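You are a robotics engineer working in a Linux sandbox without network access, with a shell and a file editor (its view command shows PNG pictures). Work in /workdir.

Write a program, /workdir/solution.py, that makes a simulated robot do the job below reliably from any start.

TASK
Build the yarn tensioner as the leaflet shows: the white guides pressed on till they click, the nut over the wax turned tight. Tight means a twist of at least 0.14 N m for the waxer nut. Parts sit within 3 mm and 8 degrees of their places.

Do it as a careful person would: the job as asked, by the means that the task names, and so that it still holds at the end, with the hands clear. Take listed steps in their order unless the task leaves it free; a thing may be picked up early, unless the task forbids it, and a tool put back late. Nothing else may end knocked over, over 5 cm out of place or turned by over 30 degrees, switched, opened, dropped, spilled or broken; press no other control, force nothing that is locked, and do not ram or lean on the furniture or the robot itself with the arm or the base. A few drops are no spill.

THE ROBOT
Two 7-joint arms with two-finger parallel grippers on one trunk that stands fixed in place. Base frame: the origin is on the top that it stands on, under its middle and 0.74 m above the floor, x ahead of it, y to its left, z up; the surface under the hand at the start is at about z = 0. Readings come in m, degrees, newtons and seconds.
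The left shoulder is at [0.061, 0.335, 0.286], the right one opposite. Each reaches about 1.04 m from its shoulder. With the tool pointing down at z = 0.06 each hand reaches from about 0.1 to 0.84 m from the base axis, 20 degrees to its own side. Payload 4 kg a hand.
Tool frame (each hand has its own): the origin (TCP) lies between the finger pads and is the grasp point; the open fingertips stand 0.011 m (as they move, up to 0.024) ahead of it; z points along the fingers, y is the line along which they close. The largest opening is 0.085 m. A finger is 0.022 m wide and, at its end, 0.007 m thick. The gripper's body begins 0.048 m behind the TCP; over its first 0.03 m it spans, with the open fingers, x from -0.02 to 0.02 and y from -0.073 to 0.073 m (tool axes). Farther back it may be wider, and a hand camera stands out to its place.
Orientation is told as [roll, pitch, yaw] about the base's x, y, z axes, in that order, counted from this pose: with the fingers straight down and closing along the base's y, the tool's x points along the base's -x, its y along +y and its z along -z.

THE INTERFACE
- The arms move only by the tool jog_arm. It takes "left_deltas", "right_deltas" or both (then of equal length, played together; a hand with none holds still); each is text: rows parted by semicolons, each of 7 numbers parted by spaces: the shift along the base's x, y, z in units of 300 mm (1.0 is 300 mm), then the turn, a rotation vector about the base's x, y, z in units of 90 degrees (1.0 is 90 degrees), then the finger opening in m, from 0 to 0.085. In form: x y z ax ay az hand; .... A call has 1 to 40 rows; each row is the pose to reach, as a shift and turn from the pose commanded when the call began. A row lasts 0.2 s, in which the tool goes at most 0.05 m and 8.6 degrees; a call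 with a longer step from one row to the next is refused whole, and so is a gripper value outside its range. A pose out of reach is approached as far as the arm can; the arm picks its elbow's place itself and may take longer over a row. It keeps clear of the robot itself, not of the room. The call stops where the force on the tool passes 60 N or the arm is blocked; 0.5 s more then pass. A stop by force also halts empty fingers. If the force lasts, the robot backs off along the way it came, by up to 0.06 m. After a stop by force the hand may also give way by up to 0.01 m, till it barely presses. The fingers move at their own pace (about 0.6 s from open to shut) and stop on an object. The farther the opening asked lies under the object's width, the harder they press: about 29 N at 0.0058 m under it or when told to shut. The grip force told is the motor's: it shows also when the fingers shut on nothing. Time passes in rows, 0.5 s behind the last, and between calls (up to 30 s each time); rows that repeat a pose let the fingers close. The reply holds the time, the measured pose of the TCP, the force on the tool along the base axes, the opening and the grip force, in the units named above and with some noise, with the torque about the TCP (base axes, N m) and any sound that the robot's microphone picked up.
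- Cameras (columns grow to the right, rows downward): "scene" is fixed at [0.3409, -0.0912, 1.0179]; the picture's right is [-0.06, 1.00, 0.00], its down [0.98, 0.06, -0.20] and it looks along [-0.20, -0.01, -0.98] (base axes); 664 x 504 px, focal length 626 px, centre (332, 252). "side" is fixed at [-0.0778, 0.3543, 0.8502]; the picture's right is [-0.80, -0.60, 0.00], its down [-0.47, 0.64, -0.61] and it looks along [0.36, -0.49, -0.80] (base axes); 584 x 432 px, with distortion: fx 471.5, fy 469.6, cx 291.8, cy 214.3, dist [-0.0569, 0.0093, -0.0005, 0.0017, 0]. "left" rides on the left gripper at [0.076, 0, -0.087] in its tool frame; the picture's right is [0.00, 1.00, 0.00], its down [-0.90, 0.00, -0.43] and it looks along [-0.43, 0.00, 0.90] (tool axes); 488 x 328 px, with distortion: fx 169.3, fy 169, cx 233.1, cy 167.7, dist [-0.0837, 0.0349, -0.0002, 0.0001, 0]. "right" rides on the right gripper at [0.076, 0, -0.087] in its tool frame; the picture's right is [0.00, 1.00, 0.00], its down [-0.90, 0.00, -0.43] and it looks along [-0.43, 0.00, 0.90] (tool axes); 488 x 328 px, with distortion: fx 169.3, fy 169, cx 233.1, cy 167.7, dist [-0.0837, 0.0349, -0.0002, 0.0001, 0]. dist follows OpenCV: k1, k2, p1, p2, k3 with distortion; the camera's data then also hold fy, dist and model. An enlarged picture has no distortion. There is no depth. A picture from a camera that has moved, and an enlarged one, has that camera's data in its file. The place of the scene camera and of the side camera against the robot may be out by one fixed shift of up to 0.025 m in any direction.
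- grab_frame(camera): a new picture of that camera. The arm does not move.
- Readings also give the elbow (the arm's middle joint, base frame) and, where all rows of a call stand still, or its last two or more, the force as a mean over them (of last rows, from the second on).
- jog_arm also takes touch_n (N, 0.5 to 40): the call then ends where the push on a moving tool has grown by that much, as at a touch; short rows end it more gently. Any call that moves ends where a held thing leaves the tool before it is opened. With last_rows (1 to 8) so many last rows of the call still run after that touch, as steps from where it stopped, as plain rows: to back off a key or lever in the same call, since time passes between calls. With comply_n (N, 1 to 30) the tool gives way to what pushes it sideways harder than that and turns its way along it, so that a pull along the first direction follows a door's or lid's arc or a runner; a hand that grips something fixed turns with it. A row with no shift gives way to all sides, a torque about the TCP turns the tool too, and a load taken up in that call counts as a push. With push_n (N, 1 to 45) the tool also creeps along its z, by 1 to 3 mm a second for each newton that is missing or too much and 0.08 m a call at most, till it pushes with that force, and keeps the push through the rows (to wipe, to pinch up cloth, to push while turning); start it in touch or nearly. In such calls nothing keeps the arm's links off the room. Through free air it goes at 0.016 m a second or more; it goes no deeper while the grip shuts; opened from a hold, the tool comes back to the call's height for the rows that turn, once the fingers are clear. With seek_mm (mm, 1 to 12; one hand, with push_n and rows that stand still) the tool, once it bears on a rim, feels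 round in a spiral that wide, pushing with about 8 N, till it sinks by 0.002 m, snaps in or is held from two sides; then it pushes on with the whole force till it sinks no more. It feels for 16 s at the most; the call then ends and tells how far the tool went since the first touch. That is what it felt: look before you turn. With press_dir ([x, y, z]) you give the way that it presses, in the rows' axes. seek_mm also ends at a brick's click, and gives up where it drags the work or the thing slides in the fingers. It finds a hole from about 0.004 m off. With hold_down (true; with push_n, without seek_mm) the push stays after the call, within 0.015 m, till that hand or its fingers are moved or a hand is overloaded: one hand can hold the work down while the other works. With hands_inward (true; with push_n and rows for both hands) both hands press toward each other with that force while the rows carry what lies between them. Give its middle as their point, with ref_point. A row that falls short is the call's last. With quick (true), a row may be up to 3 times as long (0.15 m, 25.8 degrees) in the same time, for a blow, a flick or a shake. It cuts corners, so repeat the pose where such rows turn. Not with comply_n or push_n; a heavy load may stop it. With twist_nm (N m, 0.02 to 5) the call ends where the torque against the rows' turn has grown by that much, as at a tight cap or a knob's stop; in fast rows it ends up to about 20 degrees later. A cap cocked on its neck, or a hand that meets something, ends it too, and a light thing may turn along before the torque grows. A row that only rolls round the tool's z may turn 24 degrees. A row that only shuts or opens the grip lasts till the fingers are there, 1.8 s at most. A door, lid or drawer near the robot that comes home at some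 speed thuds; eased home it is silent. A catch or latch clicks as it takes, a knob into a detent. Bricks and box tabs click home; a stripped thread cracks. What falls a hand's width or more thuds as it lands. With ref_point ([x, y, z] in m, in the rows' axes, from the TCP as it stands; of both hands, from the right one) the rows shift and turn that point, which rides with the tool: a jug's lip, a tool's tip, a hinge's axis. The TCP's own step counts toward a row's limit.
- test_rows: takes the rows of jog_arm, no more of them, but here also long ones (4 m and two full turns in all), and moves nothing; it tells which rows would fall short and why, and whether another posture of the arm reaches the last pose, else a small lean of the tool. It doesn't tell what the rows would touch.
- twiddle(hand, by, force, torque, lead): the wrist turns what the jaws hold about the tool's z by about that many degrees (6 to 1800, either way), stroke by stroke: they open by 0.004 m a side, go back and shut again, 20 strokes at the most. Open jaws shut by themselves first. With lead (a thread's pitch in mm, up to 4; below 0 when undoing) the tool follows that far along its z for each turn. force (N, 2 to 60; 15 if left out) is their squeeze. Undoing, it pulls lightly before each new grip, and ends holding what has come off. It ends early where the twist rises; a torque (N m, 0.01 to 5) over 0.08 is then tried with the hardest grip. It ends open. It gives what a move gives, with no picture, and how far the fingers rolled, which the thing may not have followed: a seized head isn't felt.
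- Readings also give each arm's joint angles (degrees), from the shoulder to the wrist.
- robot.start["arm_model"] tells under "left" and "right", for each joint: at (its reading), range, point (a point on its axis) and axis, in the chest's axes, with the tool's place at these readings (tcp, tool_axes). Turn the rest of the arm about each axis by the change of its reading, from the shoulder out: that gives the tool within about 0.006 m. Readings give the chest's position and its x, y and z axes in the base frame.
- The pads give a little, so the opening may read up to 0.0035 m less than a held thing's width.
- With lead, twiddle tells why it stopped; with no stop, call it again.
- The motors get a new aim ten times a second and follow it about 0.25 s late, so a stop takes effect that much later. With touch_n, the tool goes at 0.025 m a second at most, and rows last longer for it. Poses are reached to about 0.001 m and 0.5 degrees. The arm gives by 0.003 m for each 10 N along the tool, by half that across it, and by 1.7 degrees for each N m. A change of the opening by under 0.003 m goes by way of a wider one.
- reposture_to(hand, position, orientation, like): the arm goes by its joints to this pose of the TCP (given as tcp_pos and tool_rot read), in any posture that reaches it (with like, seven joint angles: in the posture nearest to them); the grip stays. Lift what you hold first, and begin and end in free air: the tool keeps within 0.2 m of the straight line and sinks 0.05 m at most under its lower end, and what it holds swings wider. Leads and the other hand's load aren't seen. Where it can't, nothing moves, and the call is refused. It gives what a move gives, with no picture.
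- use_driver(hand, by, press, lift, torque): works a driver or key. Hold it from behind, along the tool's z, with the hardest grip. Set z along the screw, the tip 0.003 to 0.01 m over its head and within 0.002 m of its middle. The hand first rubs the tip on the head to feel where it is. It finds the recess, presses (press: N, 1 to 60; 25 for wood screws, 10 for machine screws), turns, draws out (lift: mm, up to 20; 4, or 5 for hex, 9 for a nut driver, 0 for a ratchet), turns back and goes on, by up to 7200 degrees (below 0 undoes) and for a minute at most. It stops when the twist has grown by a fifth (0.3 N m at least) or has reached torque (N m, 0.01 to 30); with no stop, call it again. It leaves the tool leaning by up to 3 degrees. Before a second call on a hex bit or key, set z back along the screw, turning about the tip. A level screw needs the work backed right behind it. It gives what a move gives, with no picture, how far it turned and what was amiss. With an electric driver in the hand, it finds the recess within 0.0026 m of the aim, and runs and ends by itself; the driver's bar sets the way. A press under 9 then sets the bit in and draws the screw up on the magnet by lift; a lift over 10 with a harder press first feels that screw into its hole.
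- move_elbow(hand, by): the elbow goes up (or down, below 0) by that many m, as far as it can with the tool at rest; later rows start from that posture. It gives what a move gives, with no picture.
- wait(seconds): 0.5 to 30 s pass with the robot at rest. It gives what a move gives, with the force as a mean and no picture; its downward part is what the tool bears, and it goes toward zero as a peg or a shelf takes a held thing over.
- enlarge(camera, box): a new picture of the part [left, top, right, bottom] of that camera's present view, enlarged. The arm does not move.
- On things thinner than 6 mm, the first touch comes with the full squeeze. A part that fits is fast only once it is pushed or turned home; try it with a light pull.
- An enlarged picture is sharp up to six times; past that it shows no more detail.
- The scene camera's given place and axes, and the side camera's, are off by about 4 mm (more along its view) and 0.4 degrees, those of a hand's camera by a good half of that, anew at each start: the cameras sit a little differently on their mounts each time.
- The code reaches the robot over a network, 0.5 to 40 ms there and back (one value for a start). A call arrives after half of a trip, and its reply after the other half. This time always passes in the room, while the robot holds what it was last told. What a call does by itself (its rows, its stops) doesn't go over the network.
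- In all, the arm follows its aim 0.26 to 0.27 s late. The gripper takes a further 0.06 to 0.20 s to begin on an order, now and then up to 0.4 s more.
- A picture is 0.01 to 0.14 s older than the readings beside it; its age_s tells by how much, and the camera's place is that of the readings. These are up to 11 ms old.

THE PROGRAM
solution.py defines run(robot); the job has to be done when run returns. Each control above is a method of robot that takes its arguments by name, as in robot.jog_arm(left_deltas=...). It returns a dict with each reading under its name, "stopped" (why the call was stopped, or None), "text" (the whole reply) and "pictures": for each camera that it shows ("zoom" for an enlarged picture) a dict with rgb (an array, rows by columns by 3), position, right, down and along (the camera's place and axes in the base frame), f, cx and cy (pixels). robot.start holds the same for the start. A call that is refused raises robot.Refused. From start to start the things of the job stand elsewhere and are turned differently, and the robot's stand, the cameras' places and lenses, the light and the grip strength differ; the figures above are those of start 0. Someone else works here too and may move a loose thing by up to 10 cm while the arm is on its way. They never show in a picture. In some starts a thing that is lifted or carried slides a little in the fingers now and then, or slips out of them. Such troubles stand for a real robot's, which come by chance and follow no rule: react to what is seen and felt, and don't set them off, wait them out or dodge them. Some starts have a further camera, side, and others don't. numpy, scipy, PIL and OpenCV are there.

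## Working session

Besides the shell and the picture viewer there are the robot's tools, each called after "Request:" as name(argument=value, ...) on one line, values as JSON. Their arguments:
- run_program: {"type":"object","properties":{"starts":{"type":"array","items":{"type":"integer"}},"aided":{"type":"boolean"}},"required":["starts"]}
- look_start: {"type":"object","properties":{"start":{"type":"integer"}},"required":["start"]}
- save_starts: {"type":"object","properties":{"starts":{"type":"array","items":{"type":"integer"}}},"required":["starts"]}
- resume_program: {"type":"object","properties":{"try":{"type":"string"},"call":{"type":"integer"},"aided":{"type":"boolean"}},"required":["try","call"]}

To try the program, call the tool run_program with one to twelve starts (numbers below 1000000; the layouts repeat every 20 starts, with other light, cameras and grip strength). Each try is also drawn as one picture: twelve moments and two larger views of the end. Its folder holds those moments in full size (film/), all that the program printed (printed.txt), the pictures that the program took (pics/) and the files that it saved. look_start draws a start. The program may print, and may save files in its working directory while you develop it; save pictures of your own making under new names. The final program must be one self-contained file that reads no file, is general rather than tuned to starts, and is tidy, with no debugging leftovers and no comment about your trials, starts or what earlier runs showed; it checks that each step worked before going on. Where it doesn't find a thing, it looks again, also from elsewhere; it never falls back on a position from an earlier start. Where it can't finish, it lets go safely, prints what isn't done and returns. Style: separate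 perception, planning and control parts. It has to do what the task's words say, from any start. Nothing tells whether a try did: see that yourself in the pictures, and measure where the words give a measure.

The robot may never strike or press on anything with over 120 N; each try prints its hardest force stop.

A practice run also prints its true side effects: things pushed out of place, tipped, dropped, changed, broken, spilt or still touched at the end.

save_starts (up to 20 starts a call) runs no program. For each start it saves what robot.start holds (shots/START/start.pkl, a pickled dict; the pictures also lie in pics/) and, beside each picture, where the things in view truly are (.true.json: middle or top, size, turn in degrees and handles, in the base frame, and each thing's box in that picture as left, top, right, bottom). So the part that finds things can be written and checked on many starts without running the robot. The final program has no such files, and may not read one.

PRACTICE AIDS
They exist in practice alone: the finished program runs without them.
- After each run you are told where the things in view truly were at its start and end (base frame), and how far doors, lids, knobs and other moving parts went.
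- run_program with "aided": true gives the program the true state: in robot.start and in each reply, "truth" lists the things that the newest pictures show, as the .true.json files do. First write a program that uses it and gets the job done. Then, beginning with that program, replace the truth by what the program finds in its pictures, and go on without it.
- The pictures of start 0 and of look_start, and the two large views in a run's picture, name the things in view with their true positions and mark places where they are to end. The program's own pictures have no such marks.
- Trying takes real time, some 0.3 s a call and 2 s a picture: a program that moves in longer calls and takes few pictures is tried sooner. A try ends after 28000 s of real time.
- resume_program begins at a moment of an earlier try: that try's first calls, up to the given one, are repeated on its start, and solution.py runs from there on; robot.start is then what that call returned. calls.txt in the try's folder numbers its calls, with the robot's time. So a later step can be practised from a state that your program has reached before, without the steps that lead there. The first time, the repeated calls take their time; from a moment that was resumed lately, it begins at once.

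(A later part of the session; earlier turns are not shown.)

```bash
cd /workdir; cat dev/f_control.py dev/b_parts.py
```

```text
# ======================================================================================
# Control
# ======================================================================================

SQUEEZE = 8 * MM
GIVE = 0.3 * MM  # for each newton along the tool
FINE_STEP, SLOW_STEP = 1 * MM, 4 * MM


class Mishap(Exception):
    """A step went wrong in a way that another try may mend."""


class Astray(Mishap):
    """An arm did not get where it was sent."""


class Link:
    """The robot's calls; keeps the newest readings and counts the snaps that were heard."""

    def __init__(self, robot):
        self.robot, self.readings, self.snaps = robot, dict(robot.start), 0

    def call(self, name, **arguments):
        try:
            reply = getattr(self.robot, name)(**arguments)
        except self.robot.Refused as refusal:
            raise Mishap(f"{name} was refused: {refusal}") from refusal
        self.readings.update(reply)
        self.snaps += any(word in str(reply.get("heard", "")) for word in ("snap", "click"))
        return reply


class Arm:
    """One arm with its gripper and camera.

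    Rows count from the commanded pose, which the robot does not tell, so it is tracked as aim.
    load is the part between the fingers, with its pose in the tool frame."""

    def __init__(self, link, hand):
        self.link, self.hand, self.mount = link, hand, Mount()
        start = link.robot.start
        self.kinematics = Kinematics(start["arm_model"][hand], start["chest position"])
        self.aim, self.opening, self.load, self.dropped_at = self.pose, OPEN, None, None
        self.lens = start["pictures"][hand]
        self.camera = self.pose.inverse() @ camera_pose(self.lens)

    def reading(self, name):
        return np.array(self.link.readings[f"{self.hand}_{name}"])

    @property
    def pose(self):
        turned = Rotation.from_euler("xyz", self.reading("tool_rot"), degrees=True)
        return Pose(self.reading("tcp_pos"), turned.as_matrix() @ TOOL_DOWN)

    @property
    def width(self):
        return float(self.reading("gripper_width"))

    def follow(self, path, **guards):
        """Moves the tool through poses, one a row; tells whether it got to the end unstopped."""
        for first in range(0, len(path), 40):
            poses = path[first:first + 40]
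            rows = ";".join(" ".join(f"{value:.5f}" for value in (
                *twist_between(self.aim, pose) / np.repeat([0.3, np.pi / 2], 3), self.opening))
                for pose in poses)
            stopped = self.link.call("jog_arm", **{f"{self.hand}_deltas": rows}, **guards)["stopped"]
            self.aim = self._nearest([self.aim] + poses) if stopped else poses[-1]
            self.check_load()
            if stopped:
                return False
        return True

    def _nearest(self, path):
        """The pose on a path that the stopped tool has got to."""
        measured, lever = self.pose, np.repeat([1, 0.05], 3)
        poses = [nudged(a, twist_between(a, b) * share) for a, b in zip(path, path[1:])
                 for share in np.linspace(0, 1, 17)]
        best = min(poses, key=lambda pose: np.linalg.norm(twist_between(pose, measured) * lever))
        return best if np.linalg.norm(best.p - measured.p) < 3 * MM else measured

    def glide(self, goal, step=0.015, **guards):
        """Moves the tool in a straight line."""
        return self.follow(between(self.aim, goal, step), **guards)

    def travel(self, path):
        """Moves the tool through free air till it rests at the path's end."""
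        arrived = self.follow(path + path[-1:])
        error = twist_between(self.aim, self.pose)
        astray = np.linalg.norm(error[:3]) > 2.5 * MM or np.linalg.norm(error[3:]) > np.radians(1.2)
        self.aim = nudged(self.aim, error * (1.0 if astray else 0.25))
        if not arrived or np.linalg.norm(error * np.repeat([1, 0.1], 3)) > 8 * MM:
            raise Astray(f"the {self.hand} arm did not get where it was sent")

    def shift(self, goal, step=0.015):
        """Travels in a straight line."""
        self.travel(between(self.aim, goal, step) + [goal])

    def rise_to(self, height):
        """Goes straight up to a height, if it is lower, or as far as the arm reaches."""
        if self.aim.p[2] < height:
            with suppress(Astray):
                self.shift(above(height - self.aim.p[2])(self.aim))

    def reposture(self, goal):
        """Goes to a pose by the joints, into the posture that the planner reckons with."""
        turned = Rotation.from_matrix(goal.R @ TOOL_DOWN.T).as_euler("xyz", degrees=True)
        like = self.kinematics.inverse(goal.p, goal.R)[0]
        reply = self.link.call("reposture_to", hand=self.hand, position=goal.p.tolist(),
                               orientation=turned.tolist(), like=like.tolist())
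        self.aim = self.pose if reply["stopped"] else goal

    def posture_error(self):
        """How far the elbow (m) and the joints (degrees) are from the planner's posture."""
        planned = self.kinematics.inverse(self.aim.p, self.aim.R)
        elbow = self.kinematics.forward(planned)[0][0]
        return (np.linalg.norm(elbow - self.reading("elbow")),
                np.abs(planned[0] - self.reading("joint angles")).max())

    def raise_elbow(self):
        self.link.call("move_elbow", hand=self.hand, by=0.2)

    def open(self, opening):
        """Lets go, and sees that the fingers have got that wide."""
        self.opening, self.load = min(opening, OPEN), None
        for _ in range(3):
            self.follow([self.aim])
            if abs(self.width - self.opening) < 3 * MM:
                return
        raise Mishap(f"the {self.hand} fingers do not open")

    def close_on(self, load):
        """Grips a part (given in the tool frame), and sees that something that wide is there."""
        self.opening = load.kind.width - SQUEEZE
        for _ in range(3):
            self.follow([self.aim])
            if self.reading("grip_force") > 8 or self.width < self.opening + 2 * MM:
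                break
        if not -3.8 * MM < self.width - load.kind.width < 2.5 * MM:
            raise Mishap(f"the {self.hand} fingers did not get the {load.kind.name}")
        self.load = load

    def check_load(self):
        if self.load and self.width < self.load.kind.width - 5.5 * MM:
            name, self.load, self.dropped_at = self.load.kind.name, None, self.pose.p
            raise Mishap(f"the {name} has left the {self.hand} fingers")

    def bearing(self):
        """The upward force on the tool, as a mean over a moment of rest."""
        self.link.call("wait", seconds=0.5)
        return self.reading("mean force")[2]

    def ease(self):
        """Backs off upward till the tool no longer presses."""
        self.glide(above(max(self.bearing(), 0) * GIVE)(self.aim))

    def is_held_down(self):
        """Whether what the fingers hold withstands a light pull."""
        start = self.aim
        free = self.glide(above(5 * MM)(start), FINE_STEP / 2, touch_n=1.8)
        if not free:
            self.glide(start, FINE_STEP)
        return not free

    def twist(self, axis):
        """The clockwise torque that the tool exerts about an upright axis, as a mean at rest."""
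        torques = []
        for _ in range(9):
            self.link.call("wait", seconds=0.5)
            torques.append(self.reading("moment")
                           + np.cross(self.pose.p - axis, self.reading("mean force")))
        return np.mean(torques, axis=0)[2]

    def picture(self, box):
        """An enlarged picture of a box of the camera's view."""
        reply = self.link.call("enlarge", camera=self.hand, box=[int(round(edge)) for edge in box])
        return View(reply["pictures"]["zoom"], self.mount, self.pose, self.width)

    def look(self, point, zoom):
        """An enlarged picture around a point."""
        x, y, z = (self.pose @ self.camera).local(point)
        size = np.array(self.lens["rgb"].shape[1::-1])
        middle = [self.lens["cx"], self.lens["cy"]] + self.lens["f"] * np.array([x, y]) / z
        half = size / zoom / 2
        middle = np.clip(middle, half, size - half)
        return self.picture([*(middle - half), *(middle + half)])


# ======================================================================================
# The things of the job
# ======================================================================================

@dataclass(frozen=True, eq=False)
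class Kind:
    """A sort of part. Its frame lies in its middle, with z pointing up once it is in place.

    colour holds the mean and the spread of its lightness, redness and blueness against the bench;
    band is the stretch of its axis (mm) that is full width, for the pads to hold; mouth is the
    height (mm) at which its hole begins."""
    name: str
    outline: list
    colour: tuple
    band: tuple
    mouth: float
    reversible: bool = False
    plain: tuple = ()

    @cached_property
    def body(self):
        return Lathe(self.outline, plain=self.plain)

    @cached_property
    def shape(self):
        return Shape(self.body, spacing=1.5 if self.body.radius > 15 * MM else 1.0)

    @cached_property
    def skin(self):
        """Points that cover the part's surface."""
        corners = self.body.outline
        section = np.concatenate([
            np.linspace(a, b, int(np.linalg.norm(b - a) / (4 * MM)) + 1, endpoint=False)
            for a, b in zip(corners, np.roll(corners, -1, axis=0))])
        around = heading(np.arange(0, 360, 15))
        return (section[:, :1, None] * around + section[:, 1:, None] * UP).reshape(-1, 3)

    @property
    def width(self):
        return 2 * self.body.radius


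def ring(radius, height, bore, mouth, chamfer):
    """The outline of a ring that is alike at both ends."""
    h, lead = height / 2, mouth - bore
    half = [(bore, h - lead), (mouth, h), (radius - chamfer, h), (radius, h - chamfer)]
    return [(r, -z) for r, z in half] + half[::-1]


BRASS = ((-0.1, 0.17, -0.37), (0.35, 0.05, 0.11))
GUIDE = Kind("porcelain guide",
             [(3.3, -17), (4.2, -18), (8.8, -18), (9, -3), (7.3, -1.5), (6.7, 0.5), (7.3, 2.5),
              (9, 4), (9, 14.5), (8.4, 16.5), (6.8, 17.7), (5, 18), (0, 18), (0, -3), (3.3, -3)],
             ((0.36, 0.02, -0.01), (0.17, 0.03, 0.03)), (-17, 14.5), -18,
             plain=(4, 5, 6, 7, 8, 9, 10, 11, 14))
CUP = Kind("brass cup",
           [(3.55, -3.9), (4.15, -5), (19.1, -5), (19.95, -3.9), (19.85, 5), (17.9, 5),
            (17.9, -2.3), (4.2, -2.3), (3.55, -3.1)], BRASS, (-4, 5), -5)
DISC = Kind("steel disc", [(r, -z) for r, z in CUP.outline[::-1]],
            ((0.23, 0.0, 0.04), (0.27, 0.03, 0.045)), (-5, 4), 2.3)
RED = Kind("red weight", ring(11, 15, 3.55, 4.4, 0.4),
           ((-0.12, 0.55, -0.01), (0.18, 0.12, 0.04)), (-7, 7), -7.5, reversible=True)
BLUE = Kind("blue weight", ring(11, 23, 3.55, 4.4, 0.4),
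            ((-0.1, -0.15, 0.35), (0.18, 0.04, 0.07)), (-11, 11), -11.5, reversible=True)
WAX = Kind("wax roll", [(0, -9), (18.2, -9), (19, -8), (19, 8), (18.2, 9), (0, 9)],
           ((0.25, 0.1, -0.37), (0.2, 0.025, 0.06)), (-8, 8), -9, reversible=True)
COVER = Kind("wax cover", ring(17, 10, 6.75, 7.7, 0.45),
             ((-0.48, 0.01, 0.05), (0.15, 0.025, 0.03)), (-4.5, 4.5), -5, reversible=True)
NUT = Kind("waxer nut", [(3.45, -6.3), (4.3, -7.5), (8, -7.5), (8, -3), (12.95, -3), (12.95, 7.5),
                         (4.3, 7.5), (3.45, 6.3)], BRASS, (-3, 7.5), -7.5)
KINDS = (GUIDE, DISC, CUP, RED, BLUE, WAX, COVER, NUT)
FASTENED = (GUIDE, NUT)
WAX_HOLE = Shape(*(Block((-half, half), (-half, half), (z, z))
                   for half, z in ((5.8, 9.0), (4.85, 8.0))), spacing=0.5)

# The bed's frame lies on the bench under its middle, with x toward the waxer; sizes in mm.
PLATE = 16.0
FAR_PIN, OUTER_POST, MIDDLE_POST, WAXER, NEAR_PIN = -121.05, -62.1, 3.0, 67.1, 122.1
PIN_TIP, POST_TIP, STUD_TIP = 35.0, 64.0, 61.5


def round_post(x, boss, tip):
    return (Lathe([(0, PLATE), (11, PLATE), (11, boss), (0, boss)], x),
            Lathe([(0, boss), (3, boss), (3, tip - 3), (1.2, tip), (0, tip)], x, plain=(1, 2)))


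BED = Shape(Block((-139.6, 139.6), (-39.8, 39.8), (2, 13.6), 0.3),
            Block((-70.1, 10.1), (-35.7, -26.3), (16.3, 16.3), 2.0),
            *round_post(FAR_PIN, 20, PIN_TIP), *round_post(NEAR_PIN, 20, PIN_TIP),
            *round_post(OUTER_POST, 27, POST_TIP), *round_post(MIDDLE_POST, 27, POST_TIP),
            Lathe([(0, PLATE), (16, PLATE), (16, 26.8), (0, 26.8)], WAXER),
            Block((WAXER - 4.5, WAXER + 4.5), (-4.5, 4.5), (26.8, 53)),
            Lathe([(0, 53), (2.8, 53), (2.8, 60), (2, STUD_TIP), (0, STUD_TIP)], WAXER,
                  plain=(1, 2)), spacing=3.0)
BED_PLATE = Block((-140, 140), (-40, 40), (0, PLATE))
BOARD = Block((-90, 90), (-125, 125), (0, 9))
BED_COLOUR = ((-0.34, -0.095, -0.01), (0.15, 0.035, 0.03))
BOARD_COLOUR = ((-0.09, -0.08, 0.12), (0.2, 0.03, 0.035))
PAPER_COLOUR = ((0.55, 0.02, 0.01), (0.2, 0.04, 0.04))


@dataclass(frozen=True, eq=False)
class Seat:
    """The place of a part on the bed: its middle, and the tip of the post it goes over (mm)."""
    kind: Kind
    where: str
    x: float
    height: float
    tip: float

    def __str__(self):
        return f"the {self.kind.name} on the {self.where}"

    @property
    def pose(self):
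        return Pose(np.array([self.x, 0, self.height]) * MM, np.eye(3))

    @cached_property
    def solid(self):
        return Lathe([(r, z + self.height) for r, z in self.kind.outline], self.x, self.kind.plain)

    @property
    def travel(self):
        """How far the part goes down from where its hole meets the tip."""
        return (self.tip - self.height - self.kind.mouth) * MM


STEPS = (Seat(GUIDE, "pin by the outer post", FAR_PIN, 38.0, PIN_TIP),
         Seat(GUIDE, "pin by the waxer", NEAR_PIN, 38.0, PIN_TIP),
         Seat(DISC, "outer post", OUTER_POST, 24.7, POST_TIP),
         Seat(DISC, "middle post", MIDDLE_POST, 24.7, POST_TIP),
         Seat(CUP, "outer post", OUTER_POST, 34.7, POST_TIP),
         Seat(CUP, "middle post", MIDDLE_POST, 34.7, POST_TIP),
         Seat(RED, "outer post", OUTER_POST, 39.9, POST_TIP),
         Seat(BLUE, "middle post", MIDDLE_POST, 43.9, POST_TIP),
         Seat(WAX, "square post", WAXER, 36.0, STUD_TIP),
         Seat(COVER, "square post", WAXER, 50.0, STUD_TIP),
         Seat(NUT, "waxer's stud", WAXER, 62.5, STUD_TIP))

# The leaflet's frame lies in the middle of its lower edge, with y away from the robot.
LEAFLET_HEM = Block((-210, 210), (0, 10), (0, 0))
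LEAFLET_LEAN = Pose(np.zeros(3), turn([1, 0, 0], -36))
LEAFLET = Block((-225, 225), (0, 250), (0, 335))
WALLS = (Block((216, 999), (-999, 999), (0, 999)), Block((-999, 999), (-999, -630), (0, 999)),
         Block((-34, 999), (-999, 999), (740, 999)))
BENCH = Block((-999, 1999), (-1999, 1999), (-99, 0))
MAST = (Lathe([(0, 0), (52, 0), (52, 80), (0, 80)]), Block((-40, 72), (-32, 32), (70, 115)),
        Lathe([(0, 0), (30, 0), (30, 1100), (0, 1100)]))
ARM_FOOT = Lathe([(0, 0), (52, 0), (52, 335), (0, 335)])

HAND_BODY = (Block((-36, 36), (-38, 38), (-135, -80)), Block((30, 105), (-16, 16), (-125, -80)),
             Block((0, 92), (-50, 50), (-162, -133)))
OPEN = 0.085


def fingertip(opening):
    """How far the fingertips stand ahead of the TCP."""
    return np.interp(opening, [0.02, 0.04, 0.06, OPEN], [0.0239, 0.0224, 0.0187, 0.0109])


def finger_blocks(opening):
    """The pads, the fingers and their linkage in the tool frame."""
    gap, tip = opening / 2 / MM, fingertip(opening) / MM
    parts = [(11, gap, gap + 7.5, tip - 38, tip), (8, gap + 7, gap + 15, tip - 40, tip - 4),
             (20, gap, gap + 31, tip - 62, tip - 40), (20, 0, 58 + 0.36 * gap, -95, tip - 62)]
    return [Block((-x, x), (side * inner, side * outer), (back, front))
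            for x, inner, outer, back, front in parts for side in (-1, 1)]


def clearance(obstacles, clouds, radii=0.0, enough=0.03):
    """How far each cloud of balls stays from the obstacles, told up to enough.

    Obstacles are (solid, pose, gap) triples; their gaps are counted as part of them."""
    middles = clouds.mean(axis=1)
    sizes = np.max(np.linalg.norm(clouds - middles[:, None], axis=2) + radii, axis=1)
    least = np.zeros(len(clouds)) + enough
    for solid, pose, gap in obstacles:
        near = solid.distance(pose.local(middles)) - sizes - gap < least
        if near.any():
            distances = solid.distance(pose.local(clouds[near])) - radii - gap
            least[near] = np.minimum(least[near], distances.min(axis=1))
    return least


@dataclass(eq=False)
class Part:
    """A part at a pose; credibility tells, from 0 to about 1, how well pictures bore it out."""
    kind: Kind
    pose: Pose
    credibility: float = 0.0

    @property
    def skin(self):
        return self.pose.apply(self.kind.skin)

    def overlaps(self, other):
        core = self.pose.apply(0.6 * self.kind.skin)
        return other.kind.body.distance(other.pose.local(core)).min() < 0


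@dataclass
class Scene:
    """What is known of the bench: where things lie, and which seats of the bed are filled."""
    feet: list
    leaflet: Pose = None
    bed: Pose = None
    boards: list = field(default_factory=list)
    loose: list = field(default_factory=list)
    built: list = field(default_factory=list)
    failed_grasps: list = field(default_factory=list)

    def missing(self, kind):
        """How many parts of a kind are neither built in nor known to lie somewhere."""
        return (sum(seat.kind is kind for seat in STEPS)
                - sum(thing.kind is kind for thing in self.built + self.loose))

    def on_bench(self, point):
        return point[0] > -0.04 and point[1] - self.leaflet.p[1] < 0.65

    def slabs(self):
        return [(BOARD, pose) for pose in self.boards] + [(BED_PLATE, self.bed)] * bool(self.bed)

    def resting(self, kind, pose):
        """The pose raised or lowered till the part just touches the bench, a board or the bed."""
        skin = pose.apply(0.98 * kind.skin)
        ground = np.zeros(len(skin))
        for block, at in self.slabs():
            over = np.all(np.abs(at.local(skin)[:, :2]) < block.half[:2], axis=1)
            ground[over] = np.maximum(ground[over], block.high[2])
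        return pose.shifted(UP * np.max(ground - skin[:, 2]))

    def room(self):
        """The obstacles that are large and never move."""
        solids = [(solid, IDENTITY) for solid in MAST] + [(ARM_FOOT, at) for at in self.feet]
        if self.leaflet:
            solids += [(LEAFLET, self.leaflet @ LEAFLET_LEAN)]
            solids += [(wall, IDENTITY.shifted(self.leaflet.p)) for wall in WALLS]
        return [(solid, pose, 10 * MM) for solid, pose in solids]

    def ground(self):
        return [(solid, pose, 1.3 * MM) for solid, pose in [(BENCH, IDENTITY)] + self.slabs()]

    def bed_shape(self, but=None):
        """The bed with what has been built on it."""
        return Shape(*BED.solids, *(seat.solid for seat in self.built if seat is not but),
                     spacing=BED.spacing / MM)

    def obstacles(self, but=None):
        posts = self.bed_shape().solids[2:] if self.bed else ()
        return (self.room() + self.ground() + [(solid, self.bed, 1.0 * MM) for solid in posts]
                + [(part.kind.body, part.pose, 2.5 * MM) for part in self.loose if part is not but])
```

```bash
cd /workdir; cat dev/a_geometry.py dev/z_dev.py dev/replay.py dev/ed.py; cat tmp/t19.py tmp/t20.py tmp/t22.py
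```

```text
"""Builds the yarn tensioner of the leaflet with a two-armed robot.

The file has five parts: the geometry of the job, perception (pictures to poses), planning
(poses to collision-free motions), control (motions to robot calls) and the job itself.
Lengths are in m and angles in degrees, in the robot's base frame unless a name says otherwise.
"""
from contextlib import suppress
from dataclasses import dataclass, field
from functools import cached_property, lru_cache
from itertools import product

import cv2
import numpy as np
from numpy.lib.stride_tricks import sliding_window_view
from scipy.linalg import block_diag
from scipy.spatial.transform import Rotation

# ======================================================================================
# Geometry
# ======================================================================================

MM = 0.001
UP = np.array([0.0, 0.0, 1.0])
TOOL_DOWN = np.diag([-1.0, 1.0, -1.0])
HANDS = ("left", "right")


def unit(v):
    v = np.asarray(v, float)
    return v / np.maximum(np.linalg.norm(v, axis=-1, keepdims=True), 1e-12)


def turn(axis, degrees):
    """Rotation matrix (or a stack of them) about an axis."""
    return Rotation.from_rotvec(np.multiply.outer(np.radians(degrees), unit(axis))).as_matrix()


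def turn_between(a, b):
    """The smallest rotation that takes direction a to direction b."""
    axis = np.cross(a, b)
    if np.linalg.norm(axis) < 1e-9:
        axis = frame_about(a)[:, 0]
    return turn(axis, angle_between(a, b))


def angle_between(a, b):
    return np.degrees(np.arccos(np.clip(np.sum(unit(a) * unit(b), axis=-1), -1, 1)))


def turn_size(a, b):
    """The angle of the rotation between two orientations."""
    return np.degrees(Rotation.from_matrix(a @ np.swapaxes(b, -1, -2)).magnitude())


def heading(degrees):
    a = np.radians(degrees)
    return np.stack([np.cos(a), np.sin(a), np.zeros_like(a)], axis=-1)


def frame_about(z, x_hint=None):
    """A right-handed frame with the given z axis and its x axis nearest to the hint."""
    z = unit(z)
    if x_hint is None:
        x_hint = np.eye(3)[np.argmin(np.abs(z))]
    y = unit(np.cross(z, x_hint))
    return np.column_stack([np.cross(y, z), y, z])


@dataclass(frozen=True)
class Pose:
    """A rigid placement: position p and rotation matrix R."""
    p: np.ndarray
    R: np.ndarray

    def __matmul__(self, other):
        return Pose(self.p + self.R @ other.p, self.R @ other.R)

    def inverse(self):
        return Pose(-self.R.T @ self.p, self.R.T)

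    def apply(self, points):
        return np.asarray(points) @ self.R.T + self.p

    def local(self, points):
        return (np.asarray(points) - self.p) @ self.R

    def shifted(self, by):
        return Pose(self.p + by, self.R)

    @property
    def axis(self):
        return self.R[:, 2]


IDENTITY = Pose(np.zeros(3), np.eye(3))


def spun(degrees):
    """The pose that only turns about z."""
    return Pose(np.zeros(3), turn(UP, degrees))




# ---- development wrapper ----
import pickle as _pk, time as _tm, traceback as _tb, builtins as _bi
np.set_printoptions(precision=2, suppress=True, linewidth=200)
_LOG = []; _F = [None]; _J = [None]; _DEPTH = [0]
def _say(*a):
    t = _J[0].link.readings['time_s'] if _J[0] else 0
    _bi.print(f"{t:6.1f} #{len(_LOG):<4d}" + ' ' * _DEPTH[0], *a, file=_F[0], flush=True)
def _s(x):
    if isinstance(x, Pose):
        return f"<{(x.p*1e3).round(1)} z{x.axis} x{np.degrees(np.arctan2(x.R[1,0],x.R[0,0])):.1f}>"
    if isinstance(x, Part): return f"{x.kind.name}{_s(x.pose)}c{x.credibility:.2f}"
    if isinstance(x, Fit): return f"fit{_s(x.pose)}s{x.score:.2f} e{x.extent:.2f}"
    if isinstance(x, Transfer): return f"T({x.hand} p{angle_between(x.grasp.axis,-UP):.0f} g{_s(x.grasp)} o{x.opening*1e3:.0f} goal{_s(x.goal)} c{x.cost:.1f})"
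    if isinstance(x, (Seat,)): return str(x)
    if isinstance(x, np.ndarray): return str((x*1e3).round(1))
    if isinstance(x, (list, tuple)) and len(x) and isinstance(x[0], Pose): return '[' + ' '.join(_s(y) for y in x[:2]) + ']'
    if isinstance(x, (bool, int, str, type(None))): return str(x)
    if isinstance(x, float): return f'{x:.4f}'
    return ''
def _wrap(owner, name, enter=False):
    f = owner[name] if isinstance(owner, dict) else getattr(owner, name)
    def g(*a, **k):
        if enter: _say('>', name, *[_s(x) for x in a]); _DEPTH[0] += 1
        t = _tm.process_time()
        try: r = f(*a, **k)
        except Mishap as e:
            _say('!', name, e); raise
        finally: _DEPTH[0] -= enter
        dt = _tm.process_time() - t
        if not enter or _s(r) not in ('', 'None'): _say('=', name, _s(r), f'({dt:.0f}s)' if dt > 3 else '')
        if name == 'find_parts': _say('  loose', *['\n              ' + _s(p) for p in a[1].loose], '\n   doubt', [_s(p) for p in r[:4]])
        if name == 'calibrate': _say('  mount', a[0].arm.mount.error * 1e3, np.sqrt(np.diag(np.linalg.inv(a[0].arm.mount.information))) * 1e3)
        return r
    if isinstance(owner, dict): owner[name] = g
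    else: setattr(owner, name, g)
for _n in 'find_leaflet find_boards find_bed find_parts fit_bed fit_again fit_held find_on_post plan_fitting plan_relay'.split(): _wrap(globals(), _n)
for _n in 'fill calibrate look_closely search search_bench pick lift set_down thread lower press_home screw_tight start_nut check recover inspect relay put_aside stroke'.split():
    if hasattr(Job, _n): _wrap(Job, _n, True)
for _n in 'twist is_held_down'.split(): _wrap(Arm, _n)
class _Hybrid:
    def __init__(s, robot):
        d, n = open('/workdir/tmp/resume.txt').read().split()
        s.start, log = _pk.load(open(f'/workdir/runs/{d}/calls.pkl', 'rb')); s._log = log[:int(n)]; s._r = robot; s.Refused = robot.Refused
    def __getattr__(s, name):
        if not s._log: return getattr(s._r, name)
        def call(**k):
            n, kk, r = s._log.pop(0)
            assert n == name, ('diverged', len(_LOG), n, name)
            if isinstance(r, str): raise s.Refused(r)
            r = dict(r); r['pictures'] = {c: {**p, 'rgb': cv2.imdecode(p['rgb'], 1)} for c, p in r['pictures'].items()}
            return r
        return call
class _Spy:
    def __init__(s, robot): s._r = robot; s.start = robot.start; s.Refused = robot.Refused
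    def __getattr__(s, name):
        def call(**k):
            try: r = getattr(s._r, name)(**k)
            except s.Refused as e:
                _LOG.append((name, k, str(e))); raise
            q = dict(r); q['pictures'] = {c: {**p, 'rgb': cv2.imencode('.png', p['rgb'])[1]} for c, p in r.get('pictures', {}).items()}
            _LOG.append((name, k, q))
            h = k.get('hand') or next((h for h in HANDS if h + '_deltas' in k), None)
            extra = {a: b for a, b in k.items() if a.endswith('_n') or a.endswith('_nm')}
            if h and (r.get('stopped') or r.get('heard') or extra or name == 'reposture_to' or 'short' in r['text']):
                _say('   .', name, extra, np.array(r[h + '_tcp_pos']) * 1e3, 'F', r[h + '_ft_force'], 'M', r[h + '_moment'], 'R', r[h + '_tool_rot'], r.get(h + '_mean force', ''), 'w', r[h + '_gripper_width'], r[h + '_grip_force'], (r.get('stopped') or '')[:110], r.get('heard') or '', r['text'][r['text'].find('short') - 60:][:200] if 'short' in r['text'] else '')
            elif r.get('heard'): _say('   . heard', r['heard'])
            return r
        return call
_init = Job.__init__
def _i(self, robot): _init(self, robot); _J[0] = self
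Job.__init__ = _i
_go = Job.go
def _g(self, goal):
    _go(self, goal); e = self.arm.posture_error()
    if e[1] > 40: _say('   posture', self.arm.hand, e, self.arm.reading('joint angles'), self.planner.joints([self.arm.aim]))
Job.go = _g
_run = run
def run(robot, log='log.txt'):
    _F[0] = open(log, 'w'); t0 = _tm.time()
    if robot.start['time_s'] > 1: robot = _Hybrid(robot)
    try: _run(_Spy(robot))
    except Exception: _say(_tb.format_exc()); _bi.print(_tb.format_exc()[-300:])
    finally:
        _bi.print('built', len(_J[0].scene.built), 'real', round(_tm.time() - t0), 'cpu', round(_tm.process_time()))
        if log == 'log.txt': _pk.dump((robot.start, _LOG), open('calls.pkl', 'wb'))
"""python dev/replay.py RUNDIR [upto]: replays logged replies through the present code (or the run's own with OWN=1)"""
import sys,pickle,os,cv2,numpy as np
class Done(BaseException): pass
class Fake:
    class Refused(Exception): pass
    def __init__(s,d,upto=10**9): s.start,s.log=pickle.load(open(d+'/calls.pkl','rb')); s.i=0; s.upto=upto
    def __getattr__(s,name):
        def call(**k):
            if s.i>=min(len(s.log),s.upto): raise Done('end')
            n,kk,r=s.log[s.i]
            if n!=name: raise Done(f'diverged at {s.i}: {name} vs {n}')
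            s.i+=1
            if isinstance(r,str): raise s.Refused(r)
            r=dict(r); r['pictures']={c:{**p,'rgb':cv2.imdecode(p['rgb'],1)} for c,p in r['pictures'].items()}
            return r
        return call
def replay(d,upto=10**9,own=False,hook=None):
    G={}; exec(compile(open(d+'/solution.py' if own else '/workdir/solution.py').read(),'solution.py','exec'),G)
    if hook: hook(G)
    try: G['run'](Fake(d,upto),'/workdir/tmp/replay.txt')
    except Done as e: print(e)
    return G
if __name__=='__main__': replay(sys.argv[1],int(sys.argv[2]) if len(sys.argv)>2 else 10**9,bool(os.environ.get('OWN')))
class F:
    def __init__(s,f): s.f='/workdir/dev/'+f; s.s=open(s.f).read()
    def sub(s,a,b):
        assert s.s.count(a)==1,(s.s.count(a),a); s.s=s.s.replace(a,b); s.save(); return s
    def between(s,a,b,new):
        assert s.s.count(a)==1,(s.s.count(a),a)
        i=s.s.index(a); j=s.s.index(b,i) if b else len(s.s); s.s=s.s[:i]+new+s.s[j:]; s.save(); return s
    def save(s): open(s.f,'w').write(s.s)
import os; os.environ['PARTS']='a_geometry b_shapes b_parts d_view d_find c_kin e_plan'
exec(open('/workdir/dev/lab.py').read())
import json
def truth_scene(s):
    T=json.load(open(glob.glob(f'shots/{s}/pics/*scene.true.json')[0])); T=T if isinstance(T,list) else T['things']
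    if s in SETS: T=pickle.load(open(SETS[s],'rb'))[1]
    for t in T: t['kind']=kind_of(t['name'])
    sc=scene_of(T)
    for t in T:
        if t['kind'] not in KN: continue
        k=KN[t['kind']]; c=np.array(t['centre'])
        if t['tilt']==0: P=Pose(c,turn(UP,t['yaw']))
        else:
            Ps=[Pose(c,frame_about(turn(UP,a)@turn([0,1,0],t['tilt'])@UP)) for a in range(0,360,10)]
            P=min(Ps,key=lambda P:abs(sc.resting(k,P).p[2]-c[2]))
            if t['tilt']==90: P=Pose(c,frame_about(heading(t['yaw']+AZ)))
            if s in SETS:
                V,_,M=load(s)
                for h in HANDS: learn_bench_colour([v for v in V if v.hand==h and v.tag=='survey'])
                vs=[v for v in V if v.tag==t['name'] and np.linalg.norm(v.X-t['centre'])<.002] or [v for v in V if v.tag=='survey']
                e=examine(c,vs,sc,[k],3)
                if e: P=Pose(c,e.pose.R)
                if t['tilt']>60: print('  lying',s,t['kind'],c,P.axis,t['yaw'],e and round(e.credibility,2),[b.local(c) for b in sc.boards])
        sc.loose.append(Part(k,P))
    st=pickle.load(open(f'shots/{s}/start.pkl','rb'))
    K={h:Kinematics(st['arm_model'][h],st['chest position']) for h in HANDS}
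    import types; return sc,planners_for({h:types.SimpleNamespace(kinematics=K[h]) for h in HANDS},sc)
AZ=0
if __name__=='__main__':
  for s in map(int,sys.argv[1:]):
    sc,pl=truth_scene(s); active='right'; out=[]; t0=time.time()
    for seat in STEPS:
        c=[p for p in sc.loose if p.kind is seat.kind]
        if not c: out.append('none'); sc.built.append(seat); continue
        part=min(c,key=lambda p:np.linalg.norm(p.pose.p-(sc.bed@seat.pose).p)); t1=time.time()
        tr=plan_fitting(pl,part,seat,active); tag=''
        if not tr: tr=plan_relay(pl,part,seat,active); tag='RELAY'
        if tr:
            active=tr.hand; P=pl[active]; g=part.pose@tr.grasp; w=part.kind.width
            r1=P.route(P.park,before(HOVER)(g),tr.opening); sc.loose.remove(part)
            r2=P.route(g.shifted(UP*LIFT),tr.goal.shifted(UP*(seat.travel+SIGHTING)),w,Part(part.kind,tr.grasp.inverse()))
            out.append('' if tr.cost<3 and r1 and r2 and not tag else f"{tag}{NK[seat.kind]}:{active[0]} {tr.cost:.1f}"+(f" p{angle_between(tr.grasp.axis,-UP):.0f}" if angle_between(tr.grasp.axis,-UP)>1 else '')+('' if r1 else ' NOROUTE1')+('' if r2 else ' NOROUTE2')+(f' {time.time()-t1:.0f}s' if time.time()-t1>5 else ''))
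        else: out.append(f'FAIL {NK[seat.kind]} {part.pose.p} {tilt_of(part.pose):.0f} {time.time()-t1:.0f}s'); sc.loose.remove(part)
        sc.built.append(seat)
    print(s,round(time.time()-t0),' | '.join(o for o in out if o),flush=True)
__name__='x'; exec(open('tmp/t19.py').read())
def why(P,tool,opening,obs):
    q=P.joints([tool])[0]
    if not np.isfinite(P.strain([tool])[0]): return f'IK {q.round()}'
    nb=P.neighbour; P.neighbour=[]; g=[(P.room_for([tool],opening,[o])[0],i) for i,o in enumerate(obs+nb)]; P.neighbour=nb
    d,i=min(g); o=(obs+nb)[i]; return f'{d*1e3:.1f} {type(o[0]).__name__}#{i} {o[1].p}'
if len(sys.argv)>1:
  sc,pl=truth_scene(int(sys.argv[1]))
  part=[p for p in sc.loose if tilt_of(p.pose)>80][0]; print(part.pose.p,part.pose.axis)
  for h in HANDS:
   P=pl[h]
   for pitch in (-32,45,-45,60,-60,75):
    pose=part.pose; level=np.cross(UP,pose.axis); first=np.degrees(np.arctan2(-level @ pose.R[:, 0], level @ pose.R[:, 1]))
    spins=[spun(first+a) for a in range(0,360,15)]; H=holds(part.kind,pitch)
    tk=[P.take(part,[s@g for s in spins]) for c,g in H]; pt=[P.fitting(STEPS[0],g.inverse()) for c,g in H]
    print(h,pitch,len(H),''.join('T' if t else '.' for t in tk),''.join('P' if t else '.' for t in pt))
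    g=H[-1][1]
    t=min([pose@s@g for s in spins],key=lambda t:t.axis[2]); print('     ',why(P,t,.034,sc.obstacles(but=part)))
import sys; A=sys.argv[1:]; sys.argv=sys.argv[:1]
exec(open('tmp/t20.py').read())
def explain(P,start,goal,opening,load):
    obstacles=P.scene.obstacles(); ends=P.room_for([start,goal],opening,obstacles,load)
    print('  start',start.p,start.axis,P.joints([start]).round(),'goal',goal.p,goal.axis,P.joints([goal]).round(),ends*1e3)
    outward=np.sign(P.kinematics.shoulder[1])
    detours=[Pose(np.array([0.33, outward * y, 0.3]), facing(0)) for y in (0.3, 0.1)]
    for detour,height in product([[]]+[[d] for d in detours[1:]],(0.1,.2,.34)):
        raised=[pose.shifted(UP*max(height-pose.p[2],0)) for pose in (start,goal)]
        stops=P.joints([start,raised[0],*detour,raised[1],goal])
        if np.isnan(stops).any(): print('   nan',height); continue
        path=[start]+[p for a,b in zip(stops,stops[1:]) for p in P._leg(a,b,.025)]
        r=P.room_for(path,opening,obstacles,load); i=np.argmin(r)
        print('   ',len(detour),height,len(path),i,round(r[i]*1e3,1),why(P,path[i],opening,obstacles),np.isnan(P.joints(path)).any(), (r[:12]*1e3).round(),(r[-12:]*1e3).round())
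for s in map(int,A):
    sc,pl=truth_scene(s); active='right'
    for seat in STEPS:
        c=[p for p in sc.loose if p.kind is seat.kind]
        if not c: sc.built.append(seat); continue
        part=min(c,key=lambda p:np.linalg.norm(p.pose.p-(sc.bed@seat.pose).p))
        tr=plan_fitting(pl,part,seat,active) or plan_relay(pl,part,seat,active)
        active=tr.hand; P=pl[active]; g=part.pose@tr.grasp; w=part.kind.width
        if not P.route(P.park,before(HOVER)(g),tr.opening): print(s,seat,active,'R1'); explain(P,P.park,before(HOVER)(g),tr.opening,None)
        sc.loose.remove(part); a=(g.shifted(UP*LIFT),tr.goal.shifted(UP*(seat.travel+SIGHTING)),w,Part(part.kind,tr.grasp.inverse()))
        if not P.route(*a): print(s,seat,active,'R2'); explain(P,*a)
        sc.built.append(seat)
```

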